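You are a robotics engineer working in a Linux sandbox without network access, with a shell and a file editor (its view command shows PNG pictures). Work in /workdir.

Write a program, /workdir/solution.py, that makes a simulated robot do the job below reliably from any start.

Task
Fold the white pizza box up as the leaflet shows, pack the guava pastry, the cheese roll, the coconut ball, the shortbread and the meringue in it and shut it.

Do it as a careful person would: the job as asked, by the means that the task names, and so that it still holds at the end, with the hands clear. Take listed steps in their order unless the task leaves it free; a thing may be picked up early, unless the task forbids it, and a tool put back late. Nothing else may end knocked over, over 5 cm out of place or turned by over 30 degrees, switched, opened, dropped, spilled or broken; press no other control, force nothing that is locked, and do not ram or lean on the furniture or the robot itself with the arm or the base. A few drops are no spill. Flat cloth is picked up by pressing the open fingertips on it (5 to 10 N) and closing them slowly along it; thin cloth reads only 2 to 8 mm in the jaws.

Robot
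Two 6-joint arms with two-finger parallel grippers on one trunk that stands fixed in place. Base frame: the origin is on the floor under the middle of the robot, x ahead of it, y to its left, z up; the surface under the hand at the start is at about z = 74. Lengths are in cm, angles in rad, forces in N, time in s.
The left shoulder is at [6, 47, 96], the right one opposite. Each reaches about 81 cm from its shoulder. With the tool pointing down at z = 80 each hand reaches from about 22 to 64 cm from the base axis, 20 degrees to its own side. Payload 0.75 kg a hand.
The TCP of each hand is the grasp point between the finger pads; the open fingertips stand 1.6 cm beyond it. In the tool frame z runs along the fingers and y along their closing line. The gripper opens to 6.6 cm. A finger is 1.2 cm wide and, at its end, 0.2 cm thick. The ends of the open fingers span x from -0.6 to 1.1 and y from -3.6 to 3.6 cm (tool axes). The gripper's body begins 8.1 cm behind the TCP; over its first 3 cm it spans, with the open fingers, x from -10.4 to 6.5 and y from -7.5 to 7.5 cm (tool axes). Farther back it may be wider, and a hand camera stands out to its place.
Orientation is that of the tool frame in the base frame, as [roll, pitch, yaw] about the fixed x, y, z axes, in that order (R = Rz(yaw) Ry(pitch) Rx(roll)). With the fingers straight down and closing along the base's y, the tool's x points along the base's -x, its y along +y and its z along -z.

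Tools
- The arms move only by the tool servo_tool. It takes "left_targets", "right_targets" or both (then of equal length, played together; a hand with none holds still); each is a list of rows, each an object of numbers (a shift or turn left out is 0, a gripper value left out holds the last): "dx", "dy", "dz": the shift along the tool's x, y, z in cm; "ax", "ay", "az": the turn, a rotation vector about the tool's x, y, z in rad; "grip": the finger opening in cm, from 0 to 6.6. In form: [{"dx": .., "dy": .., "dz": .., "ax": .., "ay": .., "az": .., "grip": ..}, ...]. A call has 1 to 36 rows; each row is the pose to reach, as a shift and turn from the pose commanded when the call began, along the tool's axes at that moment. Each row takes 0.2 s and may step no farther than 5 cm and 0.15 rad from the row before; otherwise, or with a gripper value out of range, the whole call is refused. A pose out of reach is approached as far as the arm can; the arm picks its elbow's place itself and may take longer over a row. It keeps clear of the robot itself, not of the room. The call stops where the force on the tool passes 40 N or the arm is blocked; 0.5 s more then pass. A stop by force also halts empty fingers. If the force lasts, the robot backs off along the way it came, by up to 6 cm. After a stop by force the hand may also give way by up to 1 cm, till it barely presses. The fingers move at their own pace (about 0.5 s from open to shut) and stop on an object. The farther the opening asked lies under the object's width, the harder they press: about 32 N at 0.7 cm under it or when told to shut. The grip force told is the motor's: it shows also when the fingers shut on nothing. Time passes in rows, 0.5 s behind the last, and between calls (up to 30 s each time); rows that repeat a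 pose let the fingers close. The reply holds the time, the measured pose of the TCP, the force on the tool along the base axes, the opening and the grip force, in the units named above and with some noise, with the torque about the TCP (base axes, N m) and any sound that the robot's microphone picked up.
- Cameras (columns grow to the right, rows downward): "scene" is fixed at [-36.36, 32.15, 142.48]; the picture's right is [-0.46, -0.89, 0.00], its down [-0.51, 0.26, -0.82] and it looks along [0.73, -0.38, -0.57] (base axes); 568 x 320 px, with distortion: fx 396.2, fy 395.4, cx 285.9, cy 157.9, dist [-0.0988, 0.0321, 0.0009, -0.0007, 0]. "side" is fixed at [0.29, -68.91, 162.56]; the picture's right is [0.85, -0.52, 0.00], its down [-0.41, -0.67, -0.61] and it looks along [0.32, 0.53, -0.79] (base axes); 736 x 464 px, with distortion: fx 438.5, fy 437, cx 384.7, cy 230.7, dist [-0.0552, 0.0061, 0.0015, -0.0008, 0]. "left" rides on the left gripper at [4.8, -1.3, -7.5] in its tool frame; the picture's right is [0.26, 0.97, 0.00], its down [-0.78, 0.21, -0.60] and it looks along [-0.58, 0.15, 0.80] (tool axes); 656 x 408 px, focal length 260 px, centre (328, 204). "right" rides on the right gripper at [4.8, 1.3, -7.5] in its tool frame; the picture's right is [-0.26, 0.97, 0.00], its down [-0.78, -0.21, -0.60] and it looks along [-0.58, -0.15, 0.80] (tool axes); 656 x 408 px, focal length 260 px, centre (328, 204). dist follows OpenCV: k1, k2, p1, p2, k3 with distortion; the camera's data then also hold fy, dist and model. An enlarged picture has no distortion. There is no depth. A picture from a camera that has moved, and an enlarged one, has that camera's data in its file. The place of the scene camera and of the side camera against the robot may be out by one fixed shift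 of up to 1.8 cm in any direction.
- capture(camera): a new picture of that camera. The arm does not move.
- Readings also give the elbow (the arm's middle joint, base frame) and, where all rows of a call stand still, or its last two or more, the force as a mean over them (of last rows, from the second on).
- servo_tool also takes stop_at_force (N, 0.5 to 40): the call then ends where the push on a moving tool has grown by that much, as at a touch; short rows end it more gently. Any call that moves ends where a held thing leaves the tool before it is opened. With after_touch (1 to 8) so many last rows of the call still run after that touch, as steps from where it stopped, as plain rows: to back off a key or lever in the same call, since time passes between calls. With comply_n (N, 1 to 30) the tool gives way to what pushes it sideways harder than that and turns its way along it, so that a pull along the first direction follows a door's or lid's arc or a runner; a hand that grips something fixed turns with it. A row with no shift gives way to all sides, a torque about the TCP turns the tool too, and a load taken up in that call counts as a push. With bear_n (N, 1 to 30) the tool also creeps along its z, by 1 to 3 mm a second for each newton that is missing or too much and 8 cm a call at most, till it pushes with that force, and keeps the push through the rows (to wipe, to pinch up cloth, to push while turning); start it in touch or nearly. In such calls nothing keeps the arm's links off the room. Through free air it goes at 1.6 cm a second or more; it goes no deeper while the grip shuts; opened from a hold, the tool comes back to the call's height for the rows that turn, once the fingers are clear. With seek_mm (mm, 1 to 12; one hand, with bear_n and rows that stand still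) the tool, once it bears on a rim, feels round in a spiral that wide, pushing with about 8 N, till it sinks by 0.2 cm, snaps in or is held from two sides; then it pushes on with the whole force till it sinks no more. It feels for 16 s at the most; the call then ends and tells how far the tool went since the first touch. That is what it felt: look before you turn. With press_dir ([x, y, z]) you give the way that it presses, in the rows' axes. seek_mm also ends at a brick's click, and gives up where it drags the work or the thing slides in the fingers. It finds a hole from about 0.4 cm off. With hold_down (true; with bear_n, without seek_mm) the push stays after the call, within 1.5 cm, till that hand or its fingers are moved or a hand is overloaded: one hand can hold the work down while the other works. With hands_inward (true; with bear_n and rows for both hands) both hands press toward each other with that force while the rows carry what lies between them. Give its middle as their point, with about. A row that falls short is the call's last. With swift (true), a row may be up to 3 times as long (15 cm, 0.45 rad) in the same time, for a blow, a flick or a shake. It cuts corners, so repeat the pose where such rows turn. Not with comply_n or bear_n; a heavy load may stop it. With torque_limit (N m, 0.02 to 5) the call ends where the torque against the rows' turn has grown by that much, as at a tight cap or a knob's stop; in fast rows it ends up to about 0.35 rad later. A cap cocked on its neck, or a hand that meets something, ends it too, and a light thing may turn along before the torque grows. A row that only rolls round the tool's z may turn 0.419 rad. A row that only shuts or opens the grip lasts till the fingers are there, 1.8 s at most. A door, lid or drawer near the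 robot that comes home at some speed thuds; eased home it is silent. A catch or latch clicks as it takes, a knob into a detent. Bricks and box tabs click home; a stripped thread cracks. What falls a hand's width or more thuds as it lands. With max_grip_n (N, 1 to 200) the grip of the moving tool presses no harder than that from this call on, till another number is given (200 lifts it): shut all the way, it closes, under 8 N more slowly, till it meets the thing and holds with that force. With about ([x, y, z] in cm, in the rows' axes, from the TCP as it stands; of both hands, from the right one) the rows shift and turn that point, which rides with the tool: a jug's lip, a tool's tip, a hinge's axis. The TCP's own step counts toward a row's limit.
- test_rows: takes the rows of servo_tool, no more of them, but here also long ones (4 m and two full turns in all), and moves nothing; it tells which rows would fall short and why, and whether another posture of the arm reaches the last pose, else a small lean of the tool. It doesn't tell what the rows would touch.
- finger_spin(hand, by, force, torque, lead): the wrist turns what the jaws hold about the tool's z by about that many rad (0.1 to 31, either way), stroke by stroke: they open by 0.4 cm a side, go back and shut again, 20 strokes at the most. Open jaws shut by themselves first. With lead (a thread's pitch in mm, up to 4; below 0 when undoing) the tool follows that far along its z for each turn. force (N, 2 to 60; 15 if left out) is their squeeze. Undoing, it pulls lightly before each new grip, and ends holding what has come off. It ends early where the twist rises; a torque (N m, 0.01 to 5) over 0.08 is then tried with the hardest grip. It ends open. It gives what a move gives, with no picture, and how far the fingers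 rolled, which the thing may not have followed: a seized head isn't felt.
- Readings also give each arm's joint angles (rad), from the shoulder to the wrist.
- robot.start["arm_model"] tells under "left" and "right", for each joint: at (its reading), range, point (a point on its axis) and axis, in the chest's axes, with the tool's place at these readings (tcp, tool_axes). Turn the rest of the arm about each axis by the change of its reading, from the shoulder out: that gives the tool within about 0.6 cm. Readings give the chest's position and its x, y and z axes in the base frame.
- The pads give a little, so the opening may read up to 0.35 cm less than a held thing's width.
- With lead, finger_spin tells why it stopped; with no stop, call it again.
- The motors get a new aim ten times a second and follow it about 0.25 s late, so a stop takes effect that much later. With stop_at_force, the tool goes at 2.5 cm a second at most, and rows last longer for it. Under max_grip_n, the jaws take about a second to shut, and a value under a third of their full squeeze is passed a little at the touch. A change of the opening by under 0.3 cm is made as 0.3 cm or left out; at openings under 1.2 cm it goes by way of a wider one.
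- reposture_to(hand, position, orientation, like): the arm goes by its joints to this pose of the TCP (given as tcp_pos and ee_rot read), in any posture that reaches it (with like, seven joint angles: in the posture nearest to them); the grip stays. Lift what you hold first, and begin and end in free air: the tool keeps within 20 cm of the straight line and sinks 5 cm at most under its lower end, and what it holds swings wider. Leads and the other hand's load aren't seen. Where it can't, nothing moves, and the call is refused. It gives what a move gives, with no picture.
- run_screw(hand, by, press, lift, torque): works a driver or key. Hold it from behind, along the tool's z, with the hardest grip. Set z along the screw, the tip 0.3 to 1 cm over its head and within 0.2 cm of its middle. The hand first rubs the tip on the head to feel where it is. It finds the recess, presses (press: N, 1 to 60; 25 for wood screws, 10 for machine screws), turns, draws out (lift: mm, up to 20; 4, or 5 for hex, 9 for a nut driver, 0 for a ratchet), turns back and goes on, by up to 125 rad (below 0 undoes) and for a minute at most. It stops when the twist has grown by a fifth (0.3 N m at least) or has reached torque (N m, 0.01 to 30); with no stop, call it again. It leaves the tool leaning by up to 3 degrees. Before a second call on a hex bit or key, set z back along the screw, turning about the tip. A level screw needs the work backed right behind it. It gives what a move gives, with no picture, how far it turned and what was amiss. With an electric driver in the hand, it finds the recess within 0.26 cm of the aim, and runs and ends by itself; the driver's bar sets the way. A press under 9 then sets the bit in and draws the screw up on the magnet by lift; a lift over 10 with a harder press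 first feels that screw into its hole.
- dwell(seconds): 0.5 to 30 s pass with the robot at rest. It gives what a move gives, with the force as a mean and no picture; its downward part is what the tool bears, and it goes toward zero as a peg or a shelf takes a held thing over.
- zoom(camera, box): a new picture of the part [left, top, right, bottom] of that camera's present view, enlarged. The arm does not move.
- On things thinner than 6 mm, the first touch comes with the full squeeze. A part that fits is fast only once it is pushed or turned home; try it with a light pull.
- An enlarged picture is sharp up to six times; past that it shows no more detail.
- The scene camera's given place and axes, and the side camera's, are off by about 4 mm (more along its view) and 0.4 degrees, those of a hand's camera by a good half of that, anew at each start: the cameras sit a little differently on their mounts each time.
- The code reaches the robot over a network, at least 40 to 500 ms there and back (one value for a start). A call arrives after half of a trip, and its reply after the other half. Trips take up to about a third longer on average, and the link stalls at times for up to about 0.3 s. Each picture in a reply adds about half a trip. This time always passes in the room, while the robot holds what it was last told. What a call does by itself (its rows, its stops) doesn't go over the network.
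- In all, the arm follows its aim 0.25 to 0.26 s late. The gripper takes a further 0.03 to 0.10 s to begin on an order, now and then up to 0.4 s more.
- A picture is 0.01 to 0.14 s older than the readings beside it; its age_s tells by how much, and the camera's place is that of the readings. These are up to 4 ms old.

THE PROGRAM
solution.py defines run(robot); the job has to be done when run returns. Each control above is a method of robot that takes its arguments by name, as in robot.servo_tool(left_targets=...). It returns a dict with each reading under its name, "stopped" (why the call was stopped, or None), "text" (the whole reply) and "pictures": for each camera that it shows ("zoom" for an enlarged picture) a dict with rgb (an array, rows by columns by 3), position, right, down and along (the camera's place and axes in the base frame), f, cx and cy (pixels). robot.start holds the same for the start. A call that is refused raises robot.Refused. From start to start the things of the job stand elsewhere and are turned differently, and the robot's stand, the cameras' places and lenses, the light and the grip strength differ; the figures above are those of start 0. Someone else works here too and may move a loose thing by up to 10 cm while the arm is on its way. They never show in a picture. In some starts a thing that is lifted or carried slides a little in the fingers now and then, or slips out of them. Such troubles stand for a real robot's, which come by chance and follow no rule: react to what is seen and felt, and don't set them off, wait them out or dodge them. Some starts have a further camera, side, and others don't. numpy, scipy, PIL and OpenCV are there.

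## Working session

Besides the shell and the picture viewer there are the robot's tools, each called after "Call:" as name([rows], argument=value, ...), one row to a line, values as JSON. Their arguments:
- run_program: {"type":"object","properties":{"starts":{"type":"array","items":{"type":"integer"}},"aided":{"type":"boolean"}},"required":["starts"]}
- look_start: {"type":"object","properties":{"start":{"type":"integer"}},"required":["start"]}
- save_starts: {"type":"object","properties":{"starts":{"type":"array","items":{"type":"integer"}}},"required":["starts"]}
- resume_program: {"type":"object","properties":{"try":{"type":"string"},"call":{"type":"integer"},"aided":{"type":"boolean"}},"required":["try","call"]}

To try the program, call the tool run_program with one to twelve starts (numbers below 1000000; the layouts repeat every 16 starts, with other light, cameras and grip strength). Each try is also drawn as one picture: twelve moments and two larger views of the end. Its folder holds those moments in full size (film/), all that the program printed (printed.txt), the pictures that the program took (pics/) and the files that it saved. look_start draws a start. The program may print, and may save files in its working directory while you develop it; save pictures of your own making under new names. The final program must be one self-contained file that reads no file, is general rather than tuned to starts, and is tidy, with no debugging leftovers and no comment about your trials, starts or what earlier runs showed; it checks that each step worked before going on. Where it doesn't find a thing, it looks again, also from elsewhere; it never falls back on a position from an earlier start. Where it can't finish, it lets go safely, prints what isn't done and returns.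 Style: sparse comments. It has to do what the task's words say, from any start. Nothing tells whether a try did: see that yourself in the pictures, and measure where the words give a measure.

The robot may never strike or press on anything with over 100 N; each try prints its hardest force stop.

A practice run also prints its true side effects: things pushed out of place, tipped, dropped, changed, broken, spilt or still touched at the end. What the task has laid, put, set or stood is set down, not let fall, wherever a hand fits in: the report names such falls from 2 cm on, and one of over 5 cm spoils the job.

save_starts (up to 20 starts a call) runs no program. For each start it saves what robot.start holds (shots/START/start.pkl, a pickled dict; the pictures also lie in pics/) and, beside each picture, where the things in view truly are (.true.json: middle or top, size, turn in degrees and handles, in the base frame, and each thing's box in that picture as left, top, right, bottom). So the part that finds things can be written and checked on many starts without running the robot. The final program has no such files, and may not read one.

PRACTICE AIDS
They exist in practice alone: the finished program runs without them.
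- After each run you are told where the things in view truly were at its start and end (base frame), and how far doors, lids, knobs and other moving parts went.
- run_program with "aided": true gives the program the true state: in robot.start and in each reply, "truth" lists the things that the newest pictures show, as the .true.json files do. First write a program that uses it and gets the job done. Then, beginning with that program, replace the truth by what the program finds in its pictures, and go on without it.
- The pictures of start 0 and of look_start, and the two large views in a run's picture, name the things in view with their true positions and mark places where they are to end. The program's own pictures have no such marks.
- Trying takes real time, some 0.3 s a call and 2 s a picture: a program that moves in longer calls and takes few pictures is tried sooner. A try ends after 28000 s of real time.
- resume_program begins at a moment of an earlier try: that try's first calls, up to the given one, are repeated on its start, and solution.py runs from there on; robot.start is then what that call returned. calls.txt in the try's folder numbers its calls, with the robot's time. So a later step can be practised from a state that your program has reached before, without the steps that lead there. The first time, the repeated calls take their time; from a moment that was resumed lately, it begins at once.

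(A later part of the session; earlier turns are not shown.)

```bash
cd /workdir/dev; cat job.py; cat lid.py
```

```text
from pack import *


class Job(Packer):
    def fold_sides(self):
        for name in SIDES:
            self.crease(name, 78)

    def fold_ears(self):
        for name in ('fear+', 'bear+', 'bear-', 'fear-'):
            self.tuck_ear(name)

    def fold_front(self):
        self.crease('top', 73)
        if self.folds['inner'] > self.folds['top']:
            self.crease('top', 80)
        self.crease('front', 33)

    def fold_lid(self):
        for name in ('wing-', 'wing+'):
            self.crease(name, 86, 2)
        self.crease('flap', 71)
        for name in ('bear+', 'bear-'):
            self.press_ear(name)

    def retreat(self):
        """Put down what is held, and bring both hands up and away from the box."""
        if self.load:
            self.put_back()
        for side in ('left', 'right'):
            if self.arms[side].pose()[2, 3] < TABLE + 9:
                self.back_off(side, 7, WIDE if side == 'right' else None)
            self.park(side)

    def work(self):
        """Do the steps in turn, each again after a fresh look if it fails. Gives what is not done."""
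        steps = [('finding the box', self.survey), ('folding the sides up', self.fold_sides),
                 ('folding the ears in', self.fold_ears), ('raising the front wall', self.fold_front),
                 ('rolling the front wall in', self.roll_in), ('creasing the wings and the flap', self.fold_lid),
                 ('raising the lid', self.raise_lid), ('packing the pastries', self.pack), ('shutting the lid', self.shut_lid)]
        troubles = (Unfinished, OutOfReach, self.robot.Refused)
        failures = 0
        while steps and failures < 3:
            try:
                if failures:
                    self.retreat()
                    self.overview()
                steps[0][1]()
                self.note('DONE ' + steps[0][0])
                steps, failures = steps[1:], 0
            except troubles as trouble:
                print(f'{steps[0][0]}: {trouble}')
                self.note(f'TROUBLE {steps[0][0]}: {trouble!r}')
                failures += 1
        try:
            self.retreat()
        except troubles as trouble:
            print(f'clearing the hands: {trouble}')
        return [name for name, _ in steps]


def run(robot):
    left = Job(robot).work()
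    print('Not done: ' + ', '.join(left) if left else 'The box is folded, packed and shut.')
from roll import *

PINCH = np.array([[-1.0, 0, 0], [0, 0, 1], [0, 1, 0]])
PACKING = (32.0, -8.0)
RIM = (-0.5, 9.1, 5.15)
THUMB = (0.0, -28.4, -0.3)


class Shutter(Roller):
    def press_ear(self, name):
        """Bend a back ear as far as it goes, or the back wall would jam under it."""
        arc = ((35, 6.4), (35, 5.0), (41, 3.7), (55, 3.0), (68, 2.8), (85, 2.9), (104, 3.3), (115, 4.0), (119, 4.55))
        for _ in range(2):
            if self.folds[name] < 82:
                self.swing_ear(name, (4.6, 7.0), arc, arc[-2:1:-1] + tuple((35, w) for w in np.arange(3.9, 5.8, 0.25)))

    def roomy(self, stops, leans, towards, yaws=range(-135, 181, 45)):
        """Turns of a shut hand that clear the box at all these stops, each a point and the folds then; best first."""
        found = []
        for turn in ((y, k, t) for k in leans for t in towards for y in yaws):
            room = 1.5
            for p, folds in stops:
                room = min(room, leeway({**self.folds, **folds}, frame(upright(*turn), p), 0)) if room > 0.1 else 0
            if room > 0.1:
                found.append((0.01 * turn[1] - room, turn))
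        return [turn for _, turn in sorted(found)]

    def aim_left(self, box, stops, turns):
        """The first of these turns in which the left hand reaches all the stops."""
        arm = self.arms['left']
        for turn in turns:
            poses = [box @ frame(upright(*turn), p) for p, _ in stops]
            if all(off_platform(T) and arm.spans(T) for T in poses) and all(arm.posture(T) is not None for T in poses):
                self.choice = turn
                return upright(*turn)
        return None

    def anchorage(self, point, folds, leans=(12, 20, 26, 31, 36, 42, 48)):
        stops = [(np.array(point) + step, folds) for step in ((0, 0, 0.2), (0, 0.5, 6.5 - 0.7 * point[2]), (0, 7, 8 - 0.7 * point[2]))]
        return stops, self.roomy(stops, leans, (90, 105, 120), (-90, 90, 0))

    def anchor(self, stops, turns, force=15.0):
        """Hold the tray down with the left hand's shut fingertips; gives the way out again."""
        B = self.box()
        R = self.aim_left(B, stops, turns)
        if R is None:
            raise Unfinished('the left hand cannot hold the box')
        way = [B @ frame(R, p) for p, _ in stops]
        self.hop('left', way[2], 0, 11)
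        self.move('left', [(way[1], 0), (raised(way[0], 1), 0), (way[0], 0), (way[0], 0, np.r_[-force * UP, 0, 0, 0])], 2)
        self.note(f'anchor {self.choice}', 'left')
        return [(T, 0) for T in way]

    def flap_hold(self, box, back, lid, lean, grip=0.0, out=0.0, pull=0.0):
        F = panel_frames({'back': back, 'lid': lid, 'flap': 90 + lean - back - lid})
        return box @ F['flap'] @ frame(PINCH, (5, -34.3 - out, 0)), grip, np.r_[-pull * (box @ F['lid'])[:3, 1], 0, 0, 0]

    def lift_path(self, box):
        """(back, lid, lean) up and down again, with as much lean as the wrist allows."""
        for lean in (54, 49, 44):
            up = [(3, 8, 5), (8, 14, 10), (20, 18, 16), (35, 18, 26), (50, 17, 35), (79, 15, lean)]
            down = [(50, 10, lean), (36, 6, lean), (25, 4, lean)]
            if all(self.reaches('right', self.flap_hold(box, *p)[0]) for p in (up[-1], up[0], down[0], down[-1])):
                return up, down
        return None

    def see_lid(self, guesses):
        self.use('right')
        for _ in range(2):
            self.hop('right', self.box() @ frame(upright(0), (-2, -6, 27) if guesses[0]['back'] < 60 else (-6, 0, 27)), WIDE, 27)
            if self.see(guesses):
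                return

    def raise_lid(self):
        """Hold the tray down and lift the lid by its flap until the back wall stands."""
        hold = self.anchorage((-5, -1, THICK), {})
        self.fixed -= {'back', 'lid'}
        for _ in range(4):
            if not self.make_room(PACKING, lambda box: self.lift_path(box) and self.aim_left(box, *hold) is not None, 2.0):
                raise Unfinished('there is no room to raise the lid')
            rest = self.folds['back'], self.folds['lid'], max(0, self.folds['back'] + self.folds['lid'] - 5)
            self.stand_over(lambda: self.flap_hold(self.box(), *rest, out=7)[0])
            B, path = self.box(), self.lift_path(self.box())
            if path is None:
                continue
            up, down = path
            way_out = self.anchor(*hold, 20)
            self.move('right', [self.flap_hold(B, *rest, w, out) for w, out in ((WIDE, 0), (4, 0), (2, 0), (1, 0), (0, 0), (0, 0))], 2, max_grip_n=200)
            self.note('pinched')
            if self.move('right', [self.flap_hold(B, *p, pull=4) for p in up if sum(p[:2]) > sum(rest[:2])], 1.4, 0.08):
                self.note('lifted')
                self.move('right', [self.flap_hold(B, *p) for p in down], 1.8)
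            T = self.arms['right'].pose(self.arms['right'].aim)
            self.move('right', [(T, 2), (T, 4), (T, WIDE), (T @ frame(p=[0, 0, -7]), WIDE)])
            self.move('left', way_out)
            self.note('raised')
            self.see_lid([{'back': a, 'lid': 4, 'flap': 80} for a in (25, 12, 38, 0)])
            if self.folds['back'] + self.folds['lid'] > 13:
                return
        raise Unfinished('the lid does not stay up')

    def behind_lid(self, box, back, lid, force=0.0):
        """The shut fingertips on the lid's outer face."""
        pitch = np.interp(back + lid, [35, 70, 120, 150], [68, 62, 50, 30])
        F = panel_frames({'back': back, 'lid': lid})['lid']
        return box @ frame(upright(0, pitch, -90), apply(F, THUMB)), 0.0, np.r_[-force * UP, 0, 0, 0]

    def before_flap(self, box, R, lid, flap):
        """The shut fingertips on the flap's outer face near its edge, but above the rim."""
        F = panel_frames({'back': 90, 'lid': lid - 2, 'flap': flap})['flap']
        p = apply(F, [RIM[0], -35.8, -THICK / 2]) + [0, 0.43, -0.25]
        return frame(R, apply(box, [*p[:2], max(p[2], 5.9)])), 0.0

    def tip_lid_over(self, B):
        """Push the lid over from behind until its wings are between the sides; if they catch, let it back."""
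        rest, over = np.array([-15.0, 42.0]), np.array([88.0, 33.0])
        arc = [self.behind_lid(B, *p) for p in np.linspace(rest, over, 16)]
        self.hop('right', frame(p=-8 * B[:3, 1]) @ arc[0][0], 0, 23)
        self.note('behind')
        self.move('right', arc, 1.5)
        self.note('over')
        for lid in (47, 67):
            entered = self.move('right', [self.behind_lid(B, 88, a) for a in np.linspace(lid - 13, lid, 3)], 0.7)
            self.note('wings')
            if not entered or self.error('right')[2] > 1.2:
                self.move('right', arc[:4:-1], 2)
                self.back_off('right', 4)
                return False
        return True

    def tuck_flap(self, B, tip):
        """The left hand steers the flap in as the lid sinks, and pushes it off the rim if it lands there."""
        R, out = tip[:3, :3], B[:3, 1]

        def lower(lids, flaps, most=79):
            self.send({'right': self.plan(self.arms['right'], [self.behind_lid(B, 88, a) for a in lids]),
                       'left': self.plan(self.arms['left'], [self.before_flap(B, R, min(a, most), f) for a, f in zip(lids, flaps)])})
            self.note('lowered')

        tuck = [self.before_flap(B, R, 65, a) for a in (60, 75, 88, 100)]
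        self.move('left', [(tip, 0), (frame(p=3 * out + UP) @ tip, 0), (frame(p=2 * out + 0.5 * UP) @ tuck[0][0], 0)] + tuck, 0.8)
        self.note('tucked', 'left')
        lower(np.linspace(67, 80, 12), np.linspace(100, 106, 12))
        for push in (112, 122, 132):
            lower([82, 83, 83, 83, 83, 83, 84, 85, 86, 86], [106, 106, (106 + push) / 2, push, push, push, 100, 88, 82, 82])
            if self.error('right')[2] < 0.75:
                break
        self.move('left', [(frame(p=2 * out + UP) @ tip, 0)])

    def bring_lid_down(self):
        B = self.box()
        way_out = self.anchor(*self.anchorage(RIM, {'back': 88, 'lid': 50}, (43, 48)), 14)
        if not self.tip_lid_over(B):
            return self.move('left', way_out)
        self.tuck_flap(B, way_out[0][0])
        self.move('left', way_out[-1:])
        self.move('right', [self.behind_lid(B, 88, 90)] + [self.behind_lid(B, 88, 90, 8)] * 3, 0.5)
        self.note('pressed')
        T = self.behind_lid(B, 88, 90)[0]
        self.move('right', [(raised(T, by), 0) for by in (0, 1, 2, 3, 5, 7)], 1.0)
        self.move('right', [(frame(p=-8 * B[:3, 1] + 18 * UP) @ T, WIDE)])
        self.note('shut')

    def shut_lid(self):
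        self.see_lid([{'back': self.folds['back']}])
        for _ in range(4):
            self.bring_lid_down()
            self.see_lid([dict(zip(('back', 'lid', 'flap', 'wing+', 'wing-'), (*a, 87, 87)))
                          for a in ((89, 90, 90), (87, 80, 80), (87, 82, 45), (80, 60, 70), (65, 40, 70), (52, 50, 65), (45, 32, 70), (42, 18, 70))])
            self.note('seen')
            if self.folds['back'] + self.folds['lid'] > 174:
                return
        raise Unfinished('the lid does not stay shut')
```

```bash
cd /workdir/dev; cat hands.py
```

```text
from scene import *

WIDE = 6.6
SIDES = ('side+', 'side-')
PLATFORM = (18.6, 92.5)
STEEP = 2.8
BODY = np.array([(x, y, z) for x, y in ((-4.0, 7.5), (-4.0, -7.5), (3.0, 7.5), (3.0, -7.5), (6.0, 2.5), (6.0, -2.5))
                 for z in (-9.7, -12.7)] + [(x, y, -20.0) for x in (-3.5, 3.5) for y in (-3.5, 3.5)]
                + [(-10.7, y, z) for y in (-2.4, 2.4) for z in (-11.5, -16.0)])
FLANKS = np.vstack([BODY] + [(x, s * y, z) for x in (-2, 2) for s in (1, -1) for y, z in ((5.0, -3.5), (6.3, -6.6))])


def shell(*spans):
    P = np.stack(np.meshgrid(*(np.linspace(a, b, int((b - a) / 1.2) + 2) for a, b in spans)), -1).reshape(-1, 3)
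    return P[((P == P.min(0)) | (P == P.max(0))).any(1)]


HULL = np.vstack([shell((-4.3, 2.7), (-7.5, 7.5), (-12.7, -9.7)), shell((3.4, 6.2), (-2.7, 2.7), (-11.5, -8.7)),
                  shell((-10.7, -4.3), (-2.4, 2.4), (-16.2, -11.4)), shell((-3.8, 3.8), (-3.5, 3.5), (-25, -12.7))])
FINGER = np.array([(x * (0.5 - 0.28 * z), y * (0.2 - 0.44 * z) - (1 - y) * 0.094 * z, z) for z in np.arange(-9, 0.1, 1.0)
                   for x in (-1, -0.5, 0, 0.5, 1) for y in (0, 0.5, 1)]).clip([-2.6, 0, -10], [2.1, 3, 0])


def fingers(opening, beyond=0.0):
    P = FINGER[FINGER[:, 2] <= -beyond] + [0, opening / 2, 0]
    return np.vstack([P, P * [1, -1, 1]])


def leeway(folds, T, opening, beyond=3.0):
    """Room between the box or the table and a hand posed in the box's frame; the fingers' ends don't count."""
    P = apply(T, np.vstack([HULL, fingers(opening, beyond)]))
    room = [P[:len(HULL), 2].min() - 2.5]
    for name, F in list(panel_frames(folds).items())[1:]:
        n, d = PRISMS[name]
        room.append((apply(inv(F), P) @ n.T - d).max(1).min() - 0.4)
    return min(room)


class Unfinished(Exception):
    pass


def upright(yaw=0.0, lean=0.0, toward=90.0):
    """Hand pointing down, turned by yaw; its top leans toward a compass direction (degrees)."""
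    way = np.array([np.cos(np.radians(toward)), np.sin(np.radians(toward)), 0])
    return rv(np.cross(UP, way) * np.radians(lean)) @ rv(UP * np.radians(yaw)) @ DOWN


PARK = {'right': frame(upright(0), (30, -48, 102)), 'left': frame(upright(-50), (31, 27, 100))}


def raised(T, by):
    return frame(p=by * UP) @ T


def box_at(place):
    return frame(rv(UP * place[2]), [*place[:2], TABLE])


def off_platform(T):
    P = apply(T, BODY)
    return bool(((P[:, 0] > PLATFORM[0]) | (P[:, 2] > PLATFORM[1])).all())


class Hands(Rig):
    """Moving about over the table and keeping track of the box."""

    def __init__(self, robot):
        super().__init__(robot)
        self.learnt = set()
        self.fixed = {n for n in FOLDS if 'ear' not in n}
        self.tall = np.zeros(GRID.shape[:2])

    def note(self, tag, side='right'):
        pass

    def reaches(self, side, T):
        P = apply(T, FLANKS)
        tall = self.tall[cells(P)]
        return off_platform(T) and ((tall == 0) | (P[:, 2] - TABLE > tall)).all() and self.arms[side].posture(T) is not None

    def above(self, side, T, by):
        """A pose raised by this much, or as far as the arm reaches."""
        return next((P for P in (raised(T, k) for k in np.arange(by, 0, -1.5))
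                     if self.arms[side].slack(P) > 1 and self.arms[side].posture(P) is not None), T)

    def hop(self, side, T, opening=None, height=8.0):
        """Go to a pose by way of a height that clears the box's walls."""
        arm = self.arms[side]
        now = arm.pose(arm.aim)
        far = np.linalg.norm(gap(now, T) * [1, 1, 0, 4, 4, 4]) > 1.5
        before, after = ([self.above(side, P, TABLE + height - P[2, 3])] if far and P[2, 3] < TABLE + height - 1.2 else [] for P in (now, T))
        for _ in range(3):
            if self.travel(side, before + after + [T], opening):
                return
            self.move(side, [(self.above(side, arm.pose(arm.aim), 4), None)])
            before = []
        raise Unfinished(f'the {side} hand is blocked')

    def park(self, side):
        self.hop(side, PARK[side], WIDE, 20)

    def use(self, side):
        """Get the other hand out of the way."""
        other = 'left' if side == 'right' else 'right'
        if np.linalg.norm(self.arms[other].pose()[:3, 3] - PARK[other][:3, 3]) > 5:
            self.park(other)

    def rivals(self, guesses=({},), places=None):
        """States to fit from: each set of changed folds at each place of the box."""
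        out = []
        for guess in guesses:
            for place in [self.x[BOX]] if places is None else places:
                x, P = self.x.copy(), self.P.copy()
                x[BOX.stop - len(place):BOX.stop] = place
                for name, angle in guess.items():
                    i = FOLD.start + FOLDS.index(name)
                    P[i, :] = P[:, i] = 0
                    x[i], P[i, i] = angle, 36
                out.append((x, P))
        return out

    def contest(self, views, states, reaches):
        return max(filter(None, (self.fit(views, *s, reaches) for s in states)), key=lambda f: f['score'], default=None)

    def scan(self, views, best, name):
        """Try one fold at every angle. Gives the better fit, and whether the pictures tell that fold."""
        angles, moving, totals = np.arange(-28 if 'ear' in name else -4, 101, 4), family(name), 0
        for view, pose in zip(views, best['poses']):
            still = Canvas(view).add(pose, best['folds'], [n for n in PANELS if n not in moving])
            totals += np.array([view.evidence.weigh(still.copy().add(pose, {**best['folds'], name: a}, moving))[0]
                                for a in (best['folds'][name], *angles)])
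        if totals.max() > totals[0] + 15:
            i, x, P = FOLD.start + FOLDS.index(name), best['x'].copy(), best['before'].copy()
            x[i], P[i, :], P[:, i] = angles[totals[1:].argmax()], 0, 0
            P[i, i] = 9
            best = max(best, self.fit(views, x, P, (6, 4, 3)) or best, key=lambda f: f['score'])
        return best, totals[1:][abs(angles - best['folds'][name]) > 13].max() < totals.max() - 15

    def best_fit(self, views, states, tested=(), least=30):
        """Keep the best fit if it is good and tells the tested folds; panels that aren't found are tried at other folds."""
        best, told = self.contest(views, states, (24, 16, 10, 6, 4, 3)), True
        if best and best['count'] > least and best['share'] > 0.4:
            for name in tested:
                best, clear = self.scan(views, best, name)
                told &= clear
            for name in dict.fromkeys(n for m in best['missing'][:2] for n in (m, PANELS[m][0])):
                if name not in {'base', *self.fixed, *tested} and set(family(name)) & set(best['missing']):
                    best = self.scan(views, best, name)[0]
        self.seen = (views[-1], best)
        if best and told and best['count'] > least and best['share'] > (0.55 if self.load else 0.66) and best['surprise'] < 30:
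            self.store(best['x'], best['P'])
            return True
        return False

    def fix(self, folds):
        for name, angle in folds.items():
            self.expect(name, angle, 0.5)
        self.fixed |= set(folds)

    def fit_among(self, places, views, guesses, tested, least):
        """Settle the box's place first, and then its folds."""
        rough = self.contest(views[:1], self.rivals([guesses[len(guesses) // 2]], places), (40, 24, 16, 10, 6, 4, 3))
        return bool(rough) and self.best_fit(views, self.rivals(guesses, [rough['x'][:BOX.stop]]), tested, least)

    def search(self, views, guesses=({},), tested=(), turn=45, moved=True):
        """Find the box anywhere in a picture."""
        x, P = self.x.copy(), self.P.copy()
        place = locate(self, views[0], {**self.folds, **guesses[len(guesses) // 2]}, np.radians(np.arange(-turn, turn + 1, 3)))
        steps = [(0, 0, 0), (2, 0, 0.08), (-2, 0, -0.08), (0, 3, -0.08), (0, -3, 0.08), (2, -3, -0.12), (-2, 3, 0.12)]
        if moved:
            self.x[BOX] = place
            self.P[BOX, :] = self.P[:, BOX] = 0
            self.loosen(3, 0.1)
        if self.fit_among(place + steps, views, guesses, tested, 80):
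            return True
        self.store(x, P)
        return False

    def overview(self, guesses=({},)):
        """Look for the box from high up, from several places if need be."""
        if self.arms['left'].pose()[1, 3] < 12 and self.arms['left'].opening > 6:
            self.park('left')
        for x, y, yaw in ((30, -28, 0), (36, -18, 0), (32, -42, 0), (38, -30, 90), (26, -15, 0)):
            self.hop('right', frame(upright(yaw), (x, y, TABLE + 29)), WIDE, 29)
            if self.search([self.shot('right')], guesses):
                return
        raise Unfinished('the box is not to be seen')

    def glance(self, views, guesses=({},), drift=1.0, tested=()):
        """Update the box's place from pictures; guesses are rival sets of changed folds."""
        self.loosen(drift, 0.03 * drift)
        self.P[FOLD, FOLD] += np.diag([2.0 * (abs(a) > 2 and n not in self.fixed) for n, a in self.folds.items()])
        places = [np.r_[apply(self.box(), step)[:2], self.x[BOX][2]] for step in ((2, 0, 0), (-2, 0, 0), (0, 2, 0), (0, -2, 0))]
        return (self.best_fit(views, self.rivals(guesses), tested) or self.fit_among(places, views, guesses, tested, 30)
                or self.search(views, guesses, tested, 21))

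    def see(self, guesses=({},), drift=1.0):
        if self.glance([self.shot('right')], guesses, drift):
            return True
        self.overview(guesses)
        return False

    def facing(self, point, yaw, height=19.0):
        """A stand from which the right hand's camera looks obliquely at a point of the box."""
        way = rv(UP * np.radians(yaw))[:, 0]
        return self.box() @ frame(upright(yaw, 10, yaw + 180), np.array([*point, height]) - 7 * way)

    def inspect(self, stands, guesses, tested=(), least=1, height=8.0):
        """Look from one stand after another, until the pictures together tell the tested folds."""
        views = []
        for T in stands:
            if self.reaches('right', T):
                self.hop('right', T, WIDE, height)
                views.append(self.shot('right'))
                if len(views) >= least and self.glance(views, guesses, 1.3, tested):
                    return
        if not (views and self.glance(views, guesses, 0.1)):
            self.overview(guesses)

    def stand_over(self, pose_of, height=8.0):
        """Bring the right hand to a pose given in terms of the box, until a look confirms its place."""
        for attempt in range(5):
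            T = pose_of()
            self.hop('right', T, WIDE, height)
            close = self.see()
            if np.linalg.norm(gap(T, pose_of())[:3]) < 1.5 and (close or attempt):
                return None if close else self.hop('right', pose_of(), WIDE, height)
        raise Unfinished('the box does not stay in its place')

    def survey(self):
        """Find the box, learn the right arm's errors on it and map the free part of the table."""
        self.x[BOX] = 38, -25, 0
        self.overview()
        middle, views = np.array([np.clip(self.x[BOX][0], 36, 41), np.clip(self.x[BOX][1], -32, -22), TABLE]), []
        for offset, yaw, lean, toward in (((0, -8, 22), 0, 15, 180), ((2, -14, 17), 90, 0, 0), ((-6, 2, 11), 90, 25, -20),
                                          ((4, 14, 16), -90, 15, 150), ((-2, 6, 10), 0, 0, 0)):
            self.hop('right', frame(upright(yaw, lean, toward), middle + offset), WIDE)
            self.see(drift=0.02)
            views.append(self.seen[0])
            self.note('survey')
        self.map_table(views)

    def map_table(self, views):
        free = np.zeros(GRID.shape[:2], np.uint8)
        for view in views:
            free |= on_table(view, self.camera(view), [surfaces(view)[1] & (view.hidden == 0)])[0]
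        rows = free[:, (GRID[0, :, 1] > -70) & (GRID[0, :, 1] < 0)].sum(1) > 12
        self.table_edge = GRID[rows.argmax(), 0, 0]
        free[GRID[..., 0] < self.table_edge + 2] = 1
        for poly in self.outline(self.x[BOX]):
            cv2.fillPoly(free, [np.round((poly - GRID[0, 0])[:, ::-1] / CELL).astype(np.int32)], 1)
        free = cv2.morphologyEx(free, cv2.MORPH_CLOSE, np.ones((5, 5), np.uint8))
        count, label, stats, _ = cv2.connectedComponentsWithStats(1 - free)
        blocked = (stats[:, cv2.CC_STAT_AREA] * CELL ** 2 > 120)[label] & (label > 0)
        self.room = cv2.distanceTransform((~blocked).astype(np.uint8), cv2.DIST_L2, 5) * CELL
        P = apply(inv(self.box()), np.dstack([GRID, self.room]))
        leaflet = cv2.dilate((blocked & (P[..., 0] > 15) & (P[..., 1] < 21) & (GRID[..., 1] > -70)).astype(np.uint8), np.ones((3, 3), np.uint8))
        self.tall = np.minimum(cv2.distanceTransform(leaflet, cv2.DIST_L2, 5) * CELL * STEEP, 28)

    def outline(self, place):
        F, B = panel_frames(self.folds), box_at(place)
        return [apply(B @ F[n], np.c_[v[3], np.zeros(len(v[3]))])[:, :2] for n, v in PANELS.items()]

    def clearance(self, places):
        """Free table round the parts of the box that lie low, at each of these places."""
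        P = place_samples(panel_frames(self.folds), S_PANEL, S_POINT)
        P = P[P[:, 2] < 1.5][::3]
        c, s = np.cos(places[:, 2:]), np.sin(places[:, 2:])
        return self.room[cells(places[:, None, :2] + np.dstack([c * P[:, 0] - s * P[:, 1], s * P[:, 0] + c * P[:, 1]]))].min(1)

    def let_go(self, side='right', opening=WIDE, by=6.5):
        arm = self.arms[side]
        T = arm.pose(arm.aim)
        self.move(side, [(T, opening), (raised(T, 0.5), opening), (raised(T, by), opening)])
        self.learn(side)

    def back_off(self, side, by, opening=None):
        """Draw a hand back along its fingers, as far as the arm allows."""
        arm = self.arms[side]
        T = arm.pose(arm.aim)
        way = [P for P in (T @ frame(p=[0, 0, -k]) for k in np.arange(0, by + 0.1, 1.0)) if arm.posture(P) is not None]
        if way:
            self.move(side, [(way[0], opening), (way[-1], opening)])

    def make_room(self, want, suits, margin=2.5):
        """Unless the hands reach all that they need to, bring the box to the nearest free place where they do."""
        def fits(place):
            return suits(box_at(place))

        def good(place):
            way = self.clearance(np.linspace(self.x[BOX], place, 6))
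            return (way.min() >= min(way[0], 0.4) and all(fits(place + slip) for slip in ((0, 0, 0), (-0.5, 0, 0), (0.5, -0.7, 0)))
                    and (self.handle(SIDES, place) or self.foothold(place) is not None))

        for _ in range(4):
            if fits(self.x[BOX]):
                return True
            turns = [self.x[BOX][2], *np.radians([-8, -4, 0, 4, 8] if max(map(self.folds.get, SIDES)) > 55 else [])]
            steps = np.stack(np.meshgrid(np.arange(-7, 7.1, 0.5), np.arange(-19.5, 12.1, 1.5), turns), -1).reshape(-1, 3)
            places = steps + [*want, 0]
            room = self.clearance(places)
            cost = np.linalg.norm(steps * [1, 0.4, 12], axis=1) + 2.5 * np.maximum(0, margin - room)
            order = [i for i in cost.argsort() if room[i] > 0.4 and places[i, 0] > self.table_edge + 7][:2000]
            place = next(filter(good, places[order]), None)
            if place is None:
                return False
            self.shift_box(place)
        return fits(self.x[BOX])

    def can_take(self, hold, place):
        return all(self.reaches('right', raised(B @ hold, k)) for B in (self.box(), box_at(place)) for k in (0, 5.5))

    def handle(self, names, place):
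        """A raised side, and a pose on it, by which the box can be taken to a place."""
        holds = [(n, frame(upright(90), (11.15 if n == 'side+' else -11.15, y, 2.3))) for n in names for y in (-3, 4) if self.folds[n] > 55]
        return next(((n, H) for n, H in holds if self.can_take(H, place)), None)

    def foothold(self, place):
        """A pose on the base by which the box can be dragged to a place."""
        return next((H for H in (frame(upright(0), (x, 0, THICK)) for x in (3, 0, -3)) if self.can_take(H, place)), None)

    def carry_box(self, name, hold, place):
        """Pinch a side, which also sets it upright, and take the box to a place."""
        above = frame(p=(np.sign(hold[0, 3]) * 3 * np.cos(np.radians(self.folds[name])), 0, 5.5)) @ hold
        self.stand_over(lambda: self.box() @ above)
        A, B = self.box() @ hold, self.box() @ hold if place is None else box_at(place) @ hold
        self.move('right', [(raised(self.box() @ above, -4), WIDE), (A, 4), (A, 2), (A, 1), (A, 0), (A, 0), (raised(A, 0.15), 0)], 2, max_grip_n=200)
        self.move('right', [(raised(B, 0.15), 0)], 1.5, 0.06)
        self.move('right', [(B, 1), (B, 2.5), (B, 4), (raised(B, 5.5), WIDE)])
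        self.learn('right')
        self.x[BOX] = self.x[BOX] if place is None else place
        self.note('carried box')
        self.see([{} if name in self.fixed else {name: max(self.folds[name], 81)}], 1.3)

    def shift_box(self, place):
        """Carry the box by a raised side, or drag it under the fingertips while it is flat."""
        handle = self.handle(SIDES, place)
        if handle:
            return self.carry_box(*handle, place)
        H = self.foothold(place)
        self.stand_over(lambda: raised(self.box() @ H, 7))
        A, B = self.box() @ H, box_at(place) @ H
        way = (B - A)[:3, 3] / (np.linalg.norm((B - A)[:3, 3]) + 1e-6)
        down = np.r_[-12 * UP, 0, 0, 0]
        pull = down + np.r_[5 * way, 0, 0, 0]
        self.move('right', [(raised(A, 0.5), WIDE), (A, WIDE, down), (A, WIDE, pull), (B, WIDE, pull), (B, WIDE, down)], 1.5, 0.04)
        self.let_go()
        self.x[BOX] = place
        self.note('dragged')
        self.see(drift=1.3)
```

```bash
cd /workdir/dev; cat fold.py scene.py
```

```text
from hands import *

# name: (middle of the stroke on the crease, way out, panels that rise together)
FLAPS = {'side+': ((11.15, 0), (1, 0), ['side+']), 'side-': ((-11.15, 0), (-1, 0), ['side-']),
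         'wing+': ((10.65, -25), (1, 0), ['wing+']), 'wing-': ((-10.65, -25), (-1, 0), ['wing-']),
         'flap': ((0, -32.78), (0, -1), ['flap']), 'top': ((0, 14.45), (0, 1), ['top', 'inner']),
         'front': ((0, 9.65), (0, 1), ['front', 'top', 'inner'])}
LENGTH = {'side': 4.8, 'wing': 4.05, 'flap': 4.12, 'front': 4.8, 'top': 0.69, 'inner': 4.58}
CURL = ('top', 'inner')
BENCH = (41.0, -29.0)
FLARE = 0.094


def turn2(degrees):
    c, s = np.cos(np.radians(degrees)), np.sin(np.radians(degrees))
    return np.array([[c, -s], [s, c]])


def outer_face(chain):
    """Points along the lower face of hinged panels, given as (name, fold) from the first crease on."""
    root, angle, out = np.zeros(2), 0.0, []
    for name, fold in chain:
        angle, length = angle + max(fold, 0), LENGTH[name.strip('+-')]
        out.append(root + np.c_[np.linspace(0, length, 50), np.full(50, -THICK / 2)] @ turn2(angle).T)
        root = root + turn2(angle)[:, 0] * length
    return np.vstack(out)


def span(chain, depth=0.0, tilt=0.0):
    """Opening at which the outer finger meets a flap while the inner tip stands behind its crease."""
    a, b = ((outer_face(chain) + [depth + 0.2, -THICK / 2]) @ turn2(tilt)).T
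    return (a - FLARE * b)[b >= min(-0.3, b.max() - 0.01)].max() - 0.2


class Stance:
    """Hand poses astride a crease, with the inner fingertip on the panel behind it."""

    def __init__(self, box, point, way, yaw=None, lean=0.0):
        self.box, self.point, self.way = box, np.array([*point, THICK]), np.array([*way, 0.0])
        self.yaw = (0 if way[1] else np.pi / 2) if yaw is None else yaw
        self.lean = lean

    def __call__(self, depth, tilt, opening, lift=0.0, down=0.0, inward=0.0, share=0.0, grip=None):
        lean = np.radians(self.lean)
        R = rv(np.cross(self.way, UP) * np.radians(tilt))
        half = R @ self.way * (opening / 2 + 0.2)
        foot = self.point - (depth + 0.2) * self.way + (lift + 0.5 * abs(lean)) * UP
        T = frame(R @ rv(self.way * lean) @ rv(UP * self.yaw) @ DOWN, foot + half)
        force = self.box[:3, :3] @ (-down * UP - inward * self.way)
        return (self.box @ T, opening if grip is None else grip,
                np.r_[force, np.cross(self.box[:3, :3] @ half * (share - 1), force)])

    def step_on(self, depth):
        """Down past the flap's edge with room to spare, then in to the depth and onto the card."""
        return [self(depth - 1, 0, WIDE, lift=7), self(depth - 1, 0, WIDE, lift=1.2), self(depth, 0, WIDE, lift=0.7),
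                self(depth, 0, WIDE, lift=0.1), self(depth, 0, WIDE, down=19, inward=3)]

    def depth(self, arm):
        """How far behind the crease the inner fingertip stands."""
        tips = apply(inv(self.box) @ arm.pose(), [[0, s * (arm.opening / 2 + 0.2), 0] for s in (1, -1)])
        return ((self.point - tips) @ self.way).max() - 0.2


class Folder(Hands):
    def chain(self, name, more=0.0):
        return [(n, self.folds[n] + more * (n == name)) for n in FLAPS[name][2]]

    def angle(self, name):
        return max(0.0, self.folds[name] + self.folds['inner'] * (name == 'top'))

    def stance(self, name, box=None):
        """A stance that the wrist can tilt in; it leans sideways if it must and the flap is already off the table."""
        arm, flat, best = self.arms['right'], self.angle(name) < 9 and name != 'front', None
        for lean, half_turns in [(k, n) for k in ((0,) if flat else (0, -12, 12, -20, 20)) for n in (0, 1)]:
            S = Stance(self.box() if box is None else box, *FLAPS[name][:2], lean=lean)
            S.yaw -= np.pi * half_turns
            q, S.most = arm.posture(S(2, 0, 4.5)[0]), 0
            for tilt in range(12, 52, 3) if q is not None else ():
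                q, miss = arm.solve(S(2, tilt, 4.5)[0], q)
                if miss > 0.1 or not arm.allows(q) or q[4] < 0.22:
                    break
                S.most = tilt
            if S.most >= (15 if flat else 51) and (best is None or S.most > best.most + 3):
                best = S
            if S.most == 51:
                break
        return best

    def step_off(self, S, path, depth):
        """Open and straighten the hand while it still holds the card down, then lift it."""
        arm = self.arms['right']
        for _ in range(2):
            if self.move('right', path + [S(depth, 0, WIDE, lift=0.5), S(min(depth, 3.5), 0, WIDE, lift=7 + 3 * (self.folds['top'] > 70))]):
                return self.learn('right')
            path = [(raised(arm.pose(arm.aim), 0.3), WIDE)]
        self.let_go()

    def pry(self, name, attempt=0, most=44):
        """Pinch a low flap's edge against the card behind its crease, and tilt the hand to raise it."""
        S, arm, rest = self.stance(name), self.arms['right'], self.angle(name)
        S.point += np.cross(S.way, UP) * (0, 1.5, -1.5)[attempt % 3]
        reach = 5.65 if name == 'front' else span(self.chain(name))
        flat = rest < 4 and name != 'front'
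        tilt = -(2.3, 2.8, 2.0, 3.2)[attempt % 4] if flat else -1.2
        squeeze = ((11.5, 10, 12.5)[attempt % 3] if flat else 10 if rest < 9 else 7.5) - 2.5 * (name == 'top' and attempt < 2)
        d = WIDE - 0.45 - reach
        way_in = [S(d - 1.5, tilt, WIDE, lift=k) for k in (9, 1.2)] if name == 'front' else [S(d, tilt, WIDE, lift=6)]
        ok = self.move('right', way_in + [S(d, tilt, WIDE, lift=k) for k in (1.1, 0.15)] + [S(d, tilt, WIDE, down=17, share=0.5)]
                       + [S(d, tilt, reach + d - 0.6, down=17, inward=2, share=0.5)] * 3, 1.5, max_grip_n=squeeze)
        if name == 'front':
            ok = ok and self.move('right', [S(d, tilt, reach + d - 0.6, down=17, inward=2, grip=reach + d - 1.6)] * 3)
        self.note('close')
        w, d = arm.opening, S.depth(arm)
        tilts = [t for t in (-0.5, 1, 2.5, 4, 6, 8, 10, 12, 14, 16, 18, 21, 24, 27, 30, 33, 36, 39, 42, 44, 48) if t <= min(most, S.most)]
        if ok:
            self.move('right', [S(d, t, w - t * (t + 2 * rest) / 2400, down=23 if flat else 21, inward=8 if flat else 6,
                                  grip=max(0, w - 1 - t / 25)) for t in tilts], 1.0, 0.09, onward=False)
            self.note('tilt')
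        d = S.depth(arm)
        self.step_off(S, [S(d, tilts[-1] * 0.6, min(WIDE, arm.opening + 1), down=12), S(d, 0, WIDE, down=12)] * ok, d)

    def sweep(self, name, top):
        """Close the outer finger on a raised flap, whose edge slides up it as the flap bends over."""
        S, rest = self.stance(name), self.angle(name)
        d = min(4.2 if top > 140 else 3.6, WIDE - 0.5 - span(self.chain(name)))

        def at(angle, slack=0.0, **push):
            tilt = np.clip(angle - (68 if name == 'top' else 80), 0, 48)
            return S(d, tilt, np.clip(span(self.chain(name, angle - rest), d, tilt) + slack, 0, WIDE), **push)

        angles = np.linspace(rest, top, int((top - rest) / 7) + 2)
        self.move('right', S.step_on(d) + [at(a, down=21, inward=4) for a in angles] + [at(top, down=23, inward=4)] * 8 * (top > 140),
                  2, 0.11, max_grip_n=13)
        self.note(f'sweep {d:.1f} {top:.0f}')
        self.step_off(S, [at(a, 0.2, down=15) for a in np.linspace(min(top, 145), 85, 5)[1:]] + [S(d, 0, WIDE, down=12)], d)

    def flatten(self, name):
        """Lay a raised flap right over onto the card behind its crease."""
        S = self.stance(name)
        d = min(4.7 if name == 'top' else 5.3, WIDE - 0.2 - span(self.chain(name)))
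        arc = [(20, 6.3), (35, 5.5), (45, 4.0), (45, 3.0), (45, 1.9)]
        if name != 'top':
            tips = [turn2(a)[:, 0] * 2.7 + [d + 0.2, 0] for a in (75, 90, 112, 135, 155, 170, 179, 179)]
            arc = [(np.degrees(np.arctan2(z, x)), min(WIDE, np.hypot(x, z) - 0.3)) for x, z in tips]
        self.move('right', S.step_on(d) + [S(d, *p, down=20, inward=3) for p in arc], 2, 0.11, max_grip_n=15)
        self.note(f'flatten {d:.1f}')
        self.step_off(S, [S(d, *p, down=15) for p in arc[-2::-1]] + [S(d, 0, WIDE, down=12)], d)

    def lookout(self, name):
        """Where the hand stands to look at a flap."""
        depth, lift = (6.5, 10) if name == 'front' else (4.5, 8) if name == 'top' else (2.5, 8)
        return (self.stance(name) or Stance(self.box(), *FLAPS[name][:2]))(depth, 0, WIDE, lift=lift)[0]

    def curls(self, *eased):
        """The top and inner folds as they are, the more bent of the two eased by these amounts."""
        curl = max(CURL, key=self.folds.get)
        return [{**{n: self.folds[n] for n in CURL}, curl: self.folds[curl] - k} for k in eased]

    def judge(self, name):
        """See where a flap has come to rest."""
        point, way, _ = FLAPS[name]
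        yaw = 0 if way[0] else 90
        stands, angles = [self.lookout(name), self.facing(point, yaw), self.facing(point, yaw + 45)], range(0, 95, 13)
        if name == 'front':
            guesses = [{'front': a, **curl, **{e: max(self.folds[e], 44 + a / 1.6) for e in ('fear+', 'fear-')}}
                       for a in (5, 22, 38, 54) for curl in self.curls(0, 12)]
            return self.inspect([stands[1], stands[0], stands[2]], guesses, ['front'], 2, 11)
        if name.startswith('side') and self.folds[name] > 45:
            for ear in ('fear', 'bear'):
                self.expect(ear + name[-1], -5, 4)
        guesses = [dict(zip(CURL, pair)) for a in angles for pair in ((a, 0), (0, a))] if name == 'top' else [{name: a} for a in angles]
        self.inspect(stands, guesses, [name], 1, 7)

    def can_crease(self, name, box):
        S = Stance(box, *FLAPS[name][:2])
        first = S(min(2.6, WIDE - 0.5 - span(self.chain(name)) - (self.angle(name) >= 30)), -2, WIDE)[0]
        if not all(self.reaches('right', T) for T in (first, raised(first, 7))):
            return False
        S = self.stance(name, box)
        return S is not None and off_platform(S(4.2, S.most, 2.4)[0])

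    def crease(self, name, enough, leniency=5):
        """Bend a flap again and again until it stays up at the angle wanted."""
        deep = pries = 0
        self.fixed -= set(FLAPS[name][2])
        for _ in range(24):
            if self.angle(name) >= enough - leniency * deep:
                return
            if not self.make_room(BENCH, lambda box: self.can_crease(name, box)):
                raise Unfinished(f'there is no room to fold the {name}')
            if np.linalg.norm(gap(self.lookout(name), self.arms['right'].pose()) * [1, 1, 0.5, 9, 9, 9]) > 3.5:
                self.stand_over(lambda: self.lookout(name), height=10 if self.folds['top'] > 30 else 8)
                continue
            before = self.angle(name)
            if name == 'front':
                self.pry(name, 0, 48 if before < 15 else 42 if before < 24 else 27)
            elif before < 30:
                self.pry(name, pries)
                pries += 1
            elif before < (64 if name.startswith('wing') else 58):
                self.sweep(name, 133)
            else:
                self.sweep(name, 147) if name in ('flap', *SIDES) else self.flatten(name)
                deep += 1
            self.note('up')
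            self.judge(name)
        raise Unfinished(f'the {name} does not stay up')

    def swing_ear(self, name, pivot, arc, back):
        """With one fingertip planted inside the corner, swing the other round it, taking the ear along."""
        sx, sy = (1 if name[-1] == '+' else -1), (1 if name[0] == 'f' else -1)

        def at(box, swing, opening, **more):
            way = (sx * np.sin(np.radians(swing)), sy * np.cos(np.radians(swing)))
            return Stance(box, (sx * pivot[0], sy * pivot[1]), way, -np.radians(swing) * sx * sy)(0, 5, opening, **more)

        if not self.make_room(BENCH, lambda box: all(self.reaches('right', at(box, *p)[0]) for p in arc)):
            raise Unfinished(f'there is no room to fold the {name}')
        self.stand_over(lambda: at(self.box(), *arc[0], lift=7)[0])
        B = self.box()
        ok = self.move('right', [at(B, *arc[0], lift=1), at(B, *arc[0], lift=0.1)] + [at(B, *p, down=18) for p in arc[:1] + arc],
                       2, 0.11, max_grip_n=200)
        self.note('ear')
        if ok and self.move('right', [at(B, *p, down=15) for p in back] + [at(B, *back[-1], lift=0.7), at(B, back[-1][0], WIDE, lift=7)], 2.5, 0.125):
            self.learn('right')
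        else:
            self.let_go()
        side = 'side' + name[-1]
        if side not in self.fixed:
            self.expect(side, min(self.folds[side], 69), 5)
        corner = (9.5 * sx, 9.5 * sy)
        self.inspect([self.arms['right'].pose(self.arms['right'].aim), self.facing(corner, 90 * sy), self.facing(corner, 45 * sy)],
                     [{name: a} for a in range(0, 95, 18)], [name])

    def tuck_ear(self, name):
        arc = ((40, 6.6), (20, 6.0), (0, 5.2), (-20, 4.2), (-32, 3.2), (-38, 2.3))
        for _ in range(5):
            if self.folds[name] > 55:
                return
            self.swing_ear(name, (9.8, 5.7), arc, (arc[-2], (-10, 5.5)))
        raise Unfinished(f'the {name} does not stay in')
from rig import *

CELL = 0.5
GRID = np.stack(np.meshgrid(np.arange(5, 90, CELL), np.arange(-100, 60, CELL), indexing='ij'), -1)


def cells(P):
    ij = np.clip(((P[..., :2] - GRID[0, 0]) / CELL).round().astype(int), 0, np.array(GRID.shape[:2]) - 1)
    return ij[..., 0], ij[..., 1]


def surfaces(view):
    """Masks of white card and of the bare teal table."""
    r, g, b = np.moveaxis(balanced(view), 2, 0)
    low, high = np.minimum(np.minimum(r, g), b), np.maximum(np.maximum(r, g), b)
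    return (low > 0.55) & (low > 0.82 * high), (g > 0.17) & (r < 0.89 * g) & (b < 1.16 * g) & (b > 0.75 * g)


def on_table(view, pose, masks, z=TABLE):
    """Picture masks laid out on the table's grid."""
    P = np.dstack([GRID, np.full(GRID.shape[:2], z)])
    uv = view.project(pose, P)
    seen = view.inside(uv) & ((P - pose[:3, 3]) @ pose[:3, 2] > 3)
    return [seen & (sample(m.astype(np.float32), uv) > 0.5) for m in masks]


def locate(rig, view, folds, turns):
    """Best place and turn for the box's outline in one picture."""
    pose, box = rig.camera(view), rig.box()
    white, _ = surfaces(view)
    free = view.hidden == 0
    white, free = on_table(view, pose, [white & free, free])
    vote = np.pad(np.where(white, 1.0, -1.0) * free, 100).astype(np.float32)
    F, eye, best = panel_frames(folds), pose[:3, 3], (-np.inf,)
    for turn in turns:
        shape = np.zeros((201, 201), np.uint8)
        for name, (_, _, _, poly) in PANELS.items():
            P = apply(box @ frame(rv(UP * turn)) @ F[name], np.c_[poly, np.zeros(len(poly))])
            P = eye + (P - eye) * ((eye[2] - TABLE) / np.maximum(eye[2] - P[:, 2:], 3))
            cv2.fillPoly(shape, [np.round((P - box[:3, 3])[:, 1::-1] / CELL + 100).astype(np.int32)], 1)
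        outer, inner = (cv2.morphologyEx(shape, op, np.ones((7, 7), np.uint8)) for op in (cv2.MORPH_DILATE, cv2.MORPH_ERODE))
        weight = (0.3 * shape + 2.0 * shape - inner - outer).astype(np.float32)
        score = cv2.matchTemplate(vote, weight, cv2.TM_CCORR) * (GRID[..., 0] < 60)
        i = np.unravel_index(score.argmax(), score.shape)
        best = max(best, (score[i] * CELL ** 2, *GRID[i], rig.x[BOX][2] + turn))
    return np.array(best[1:])
```

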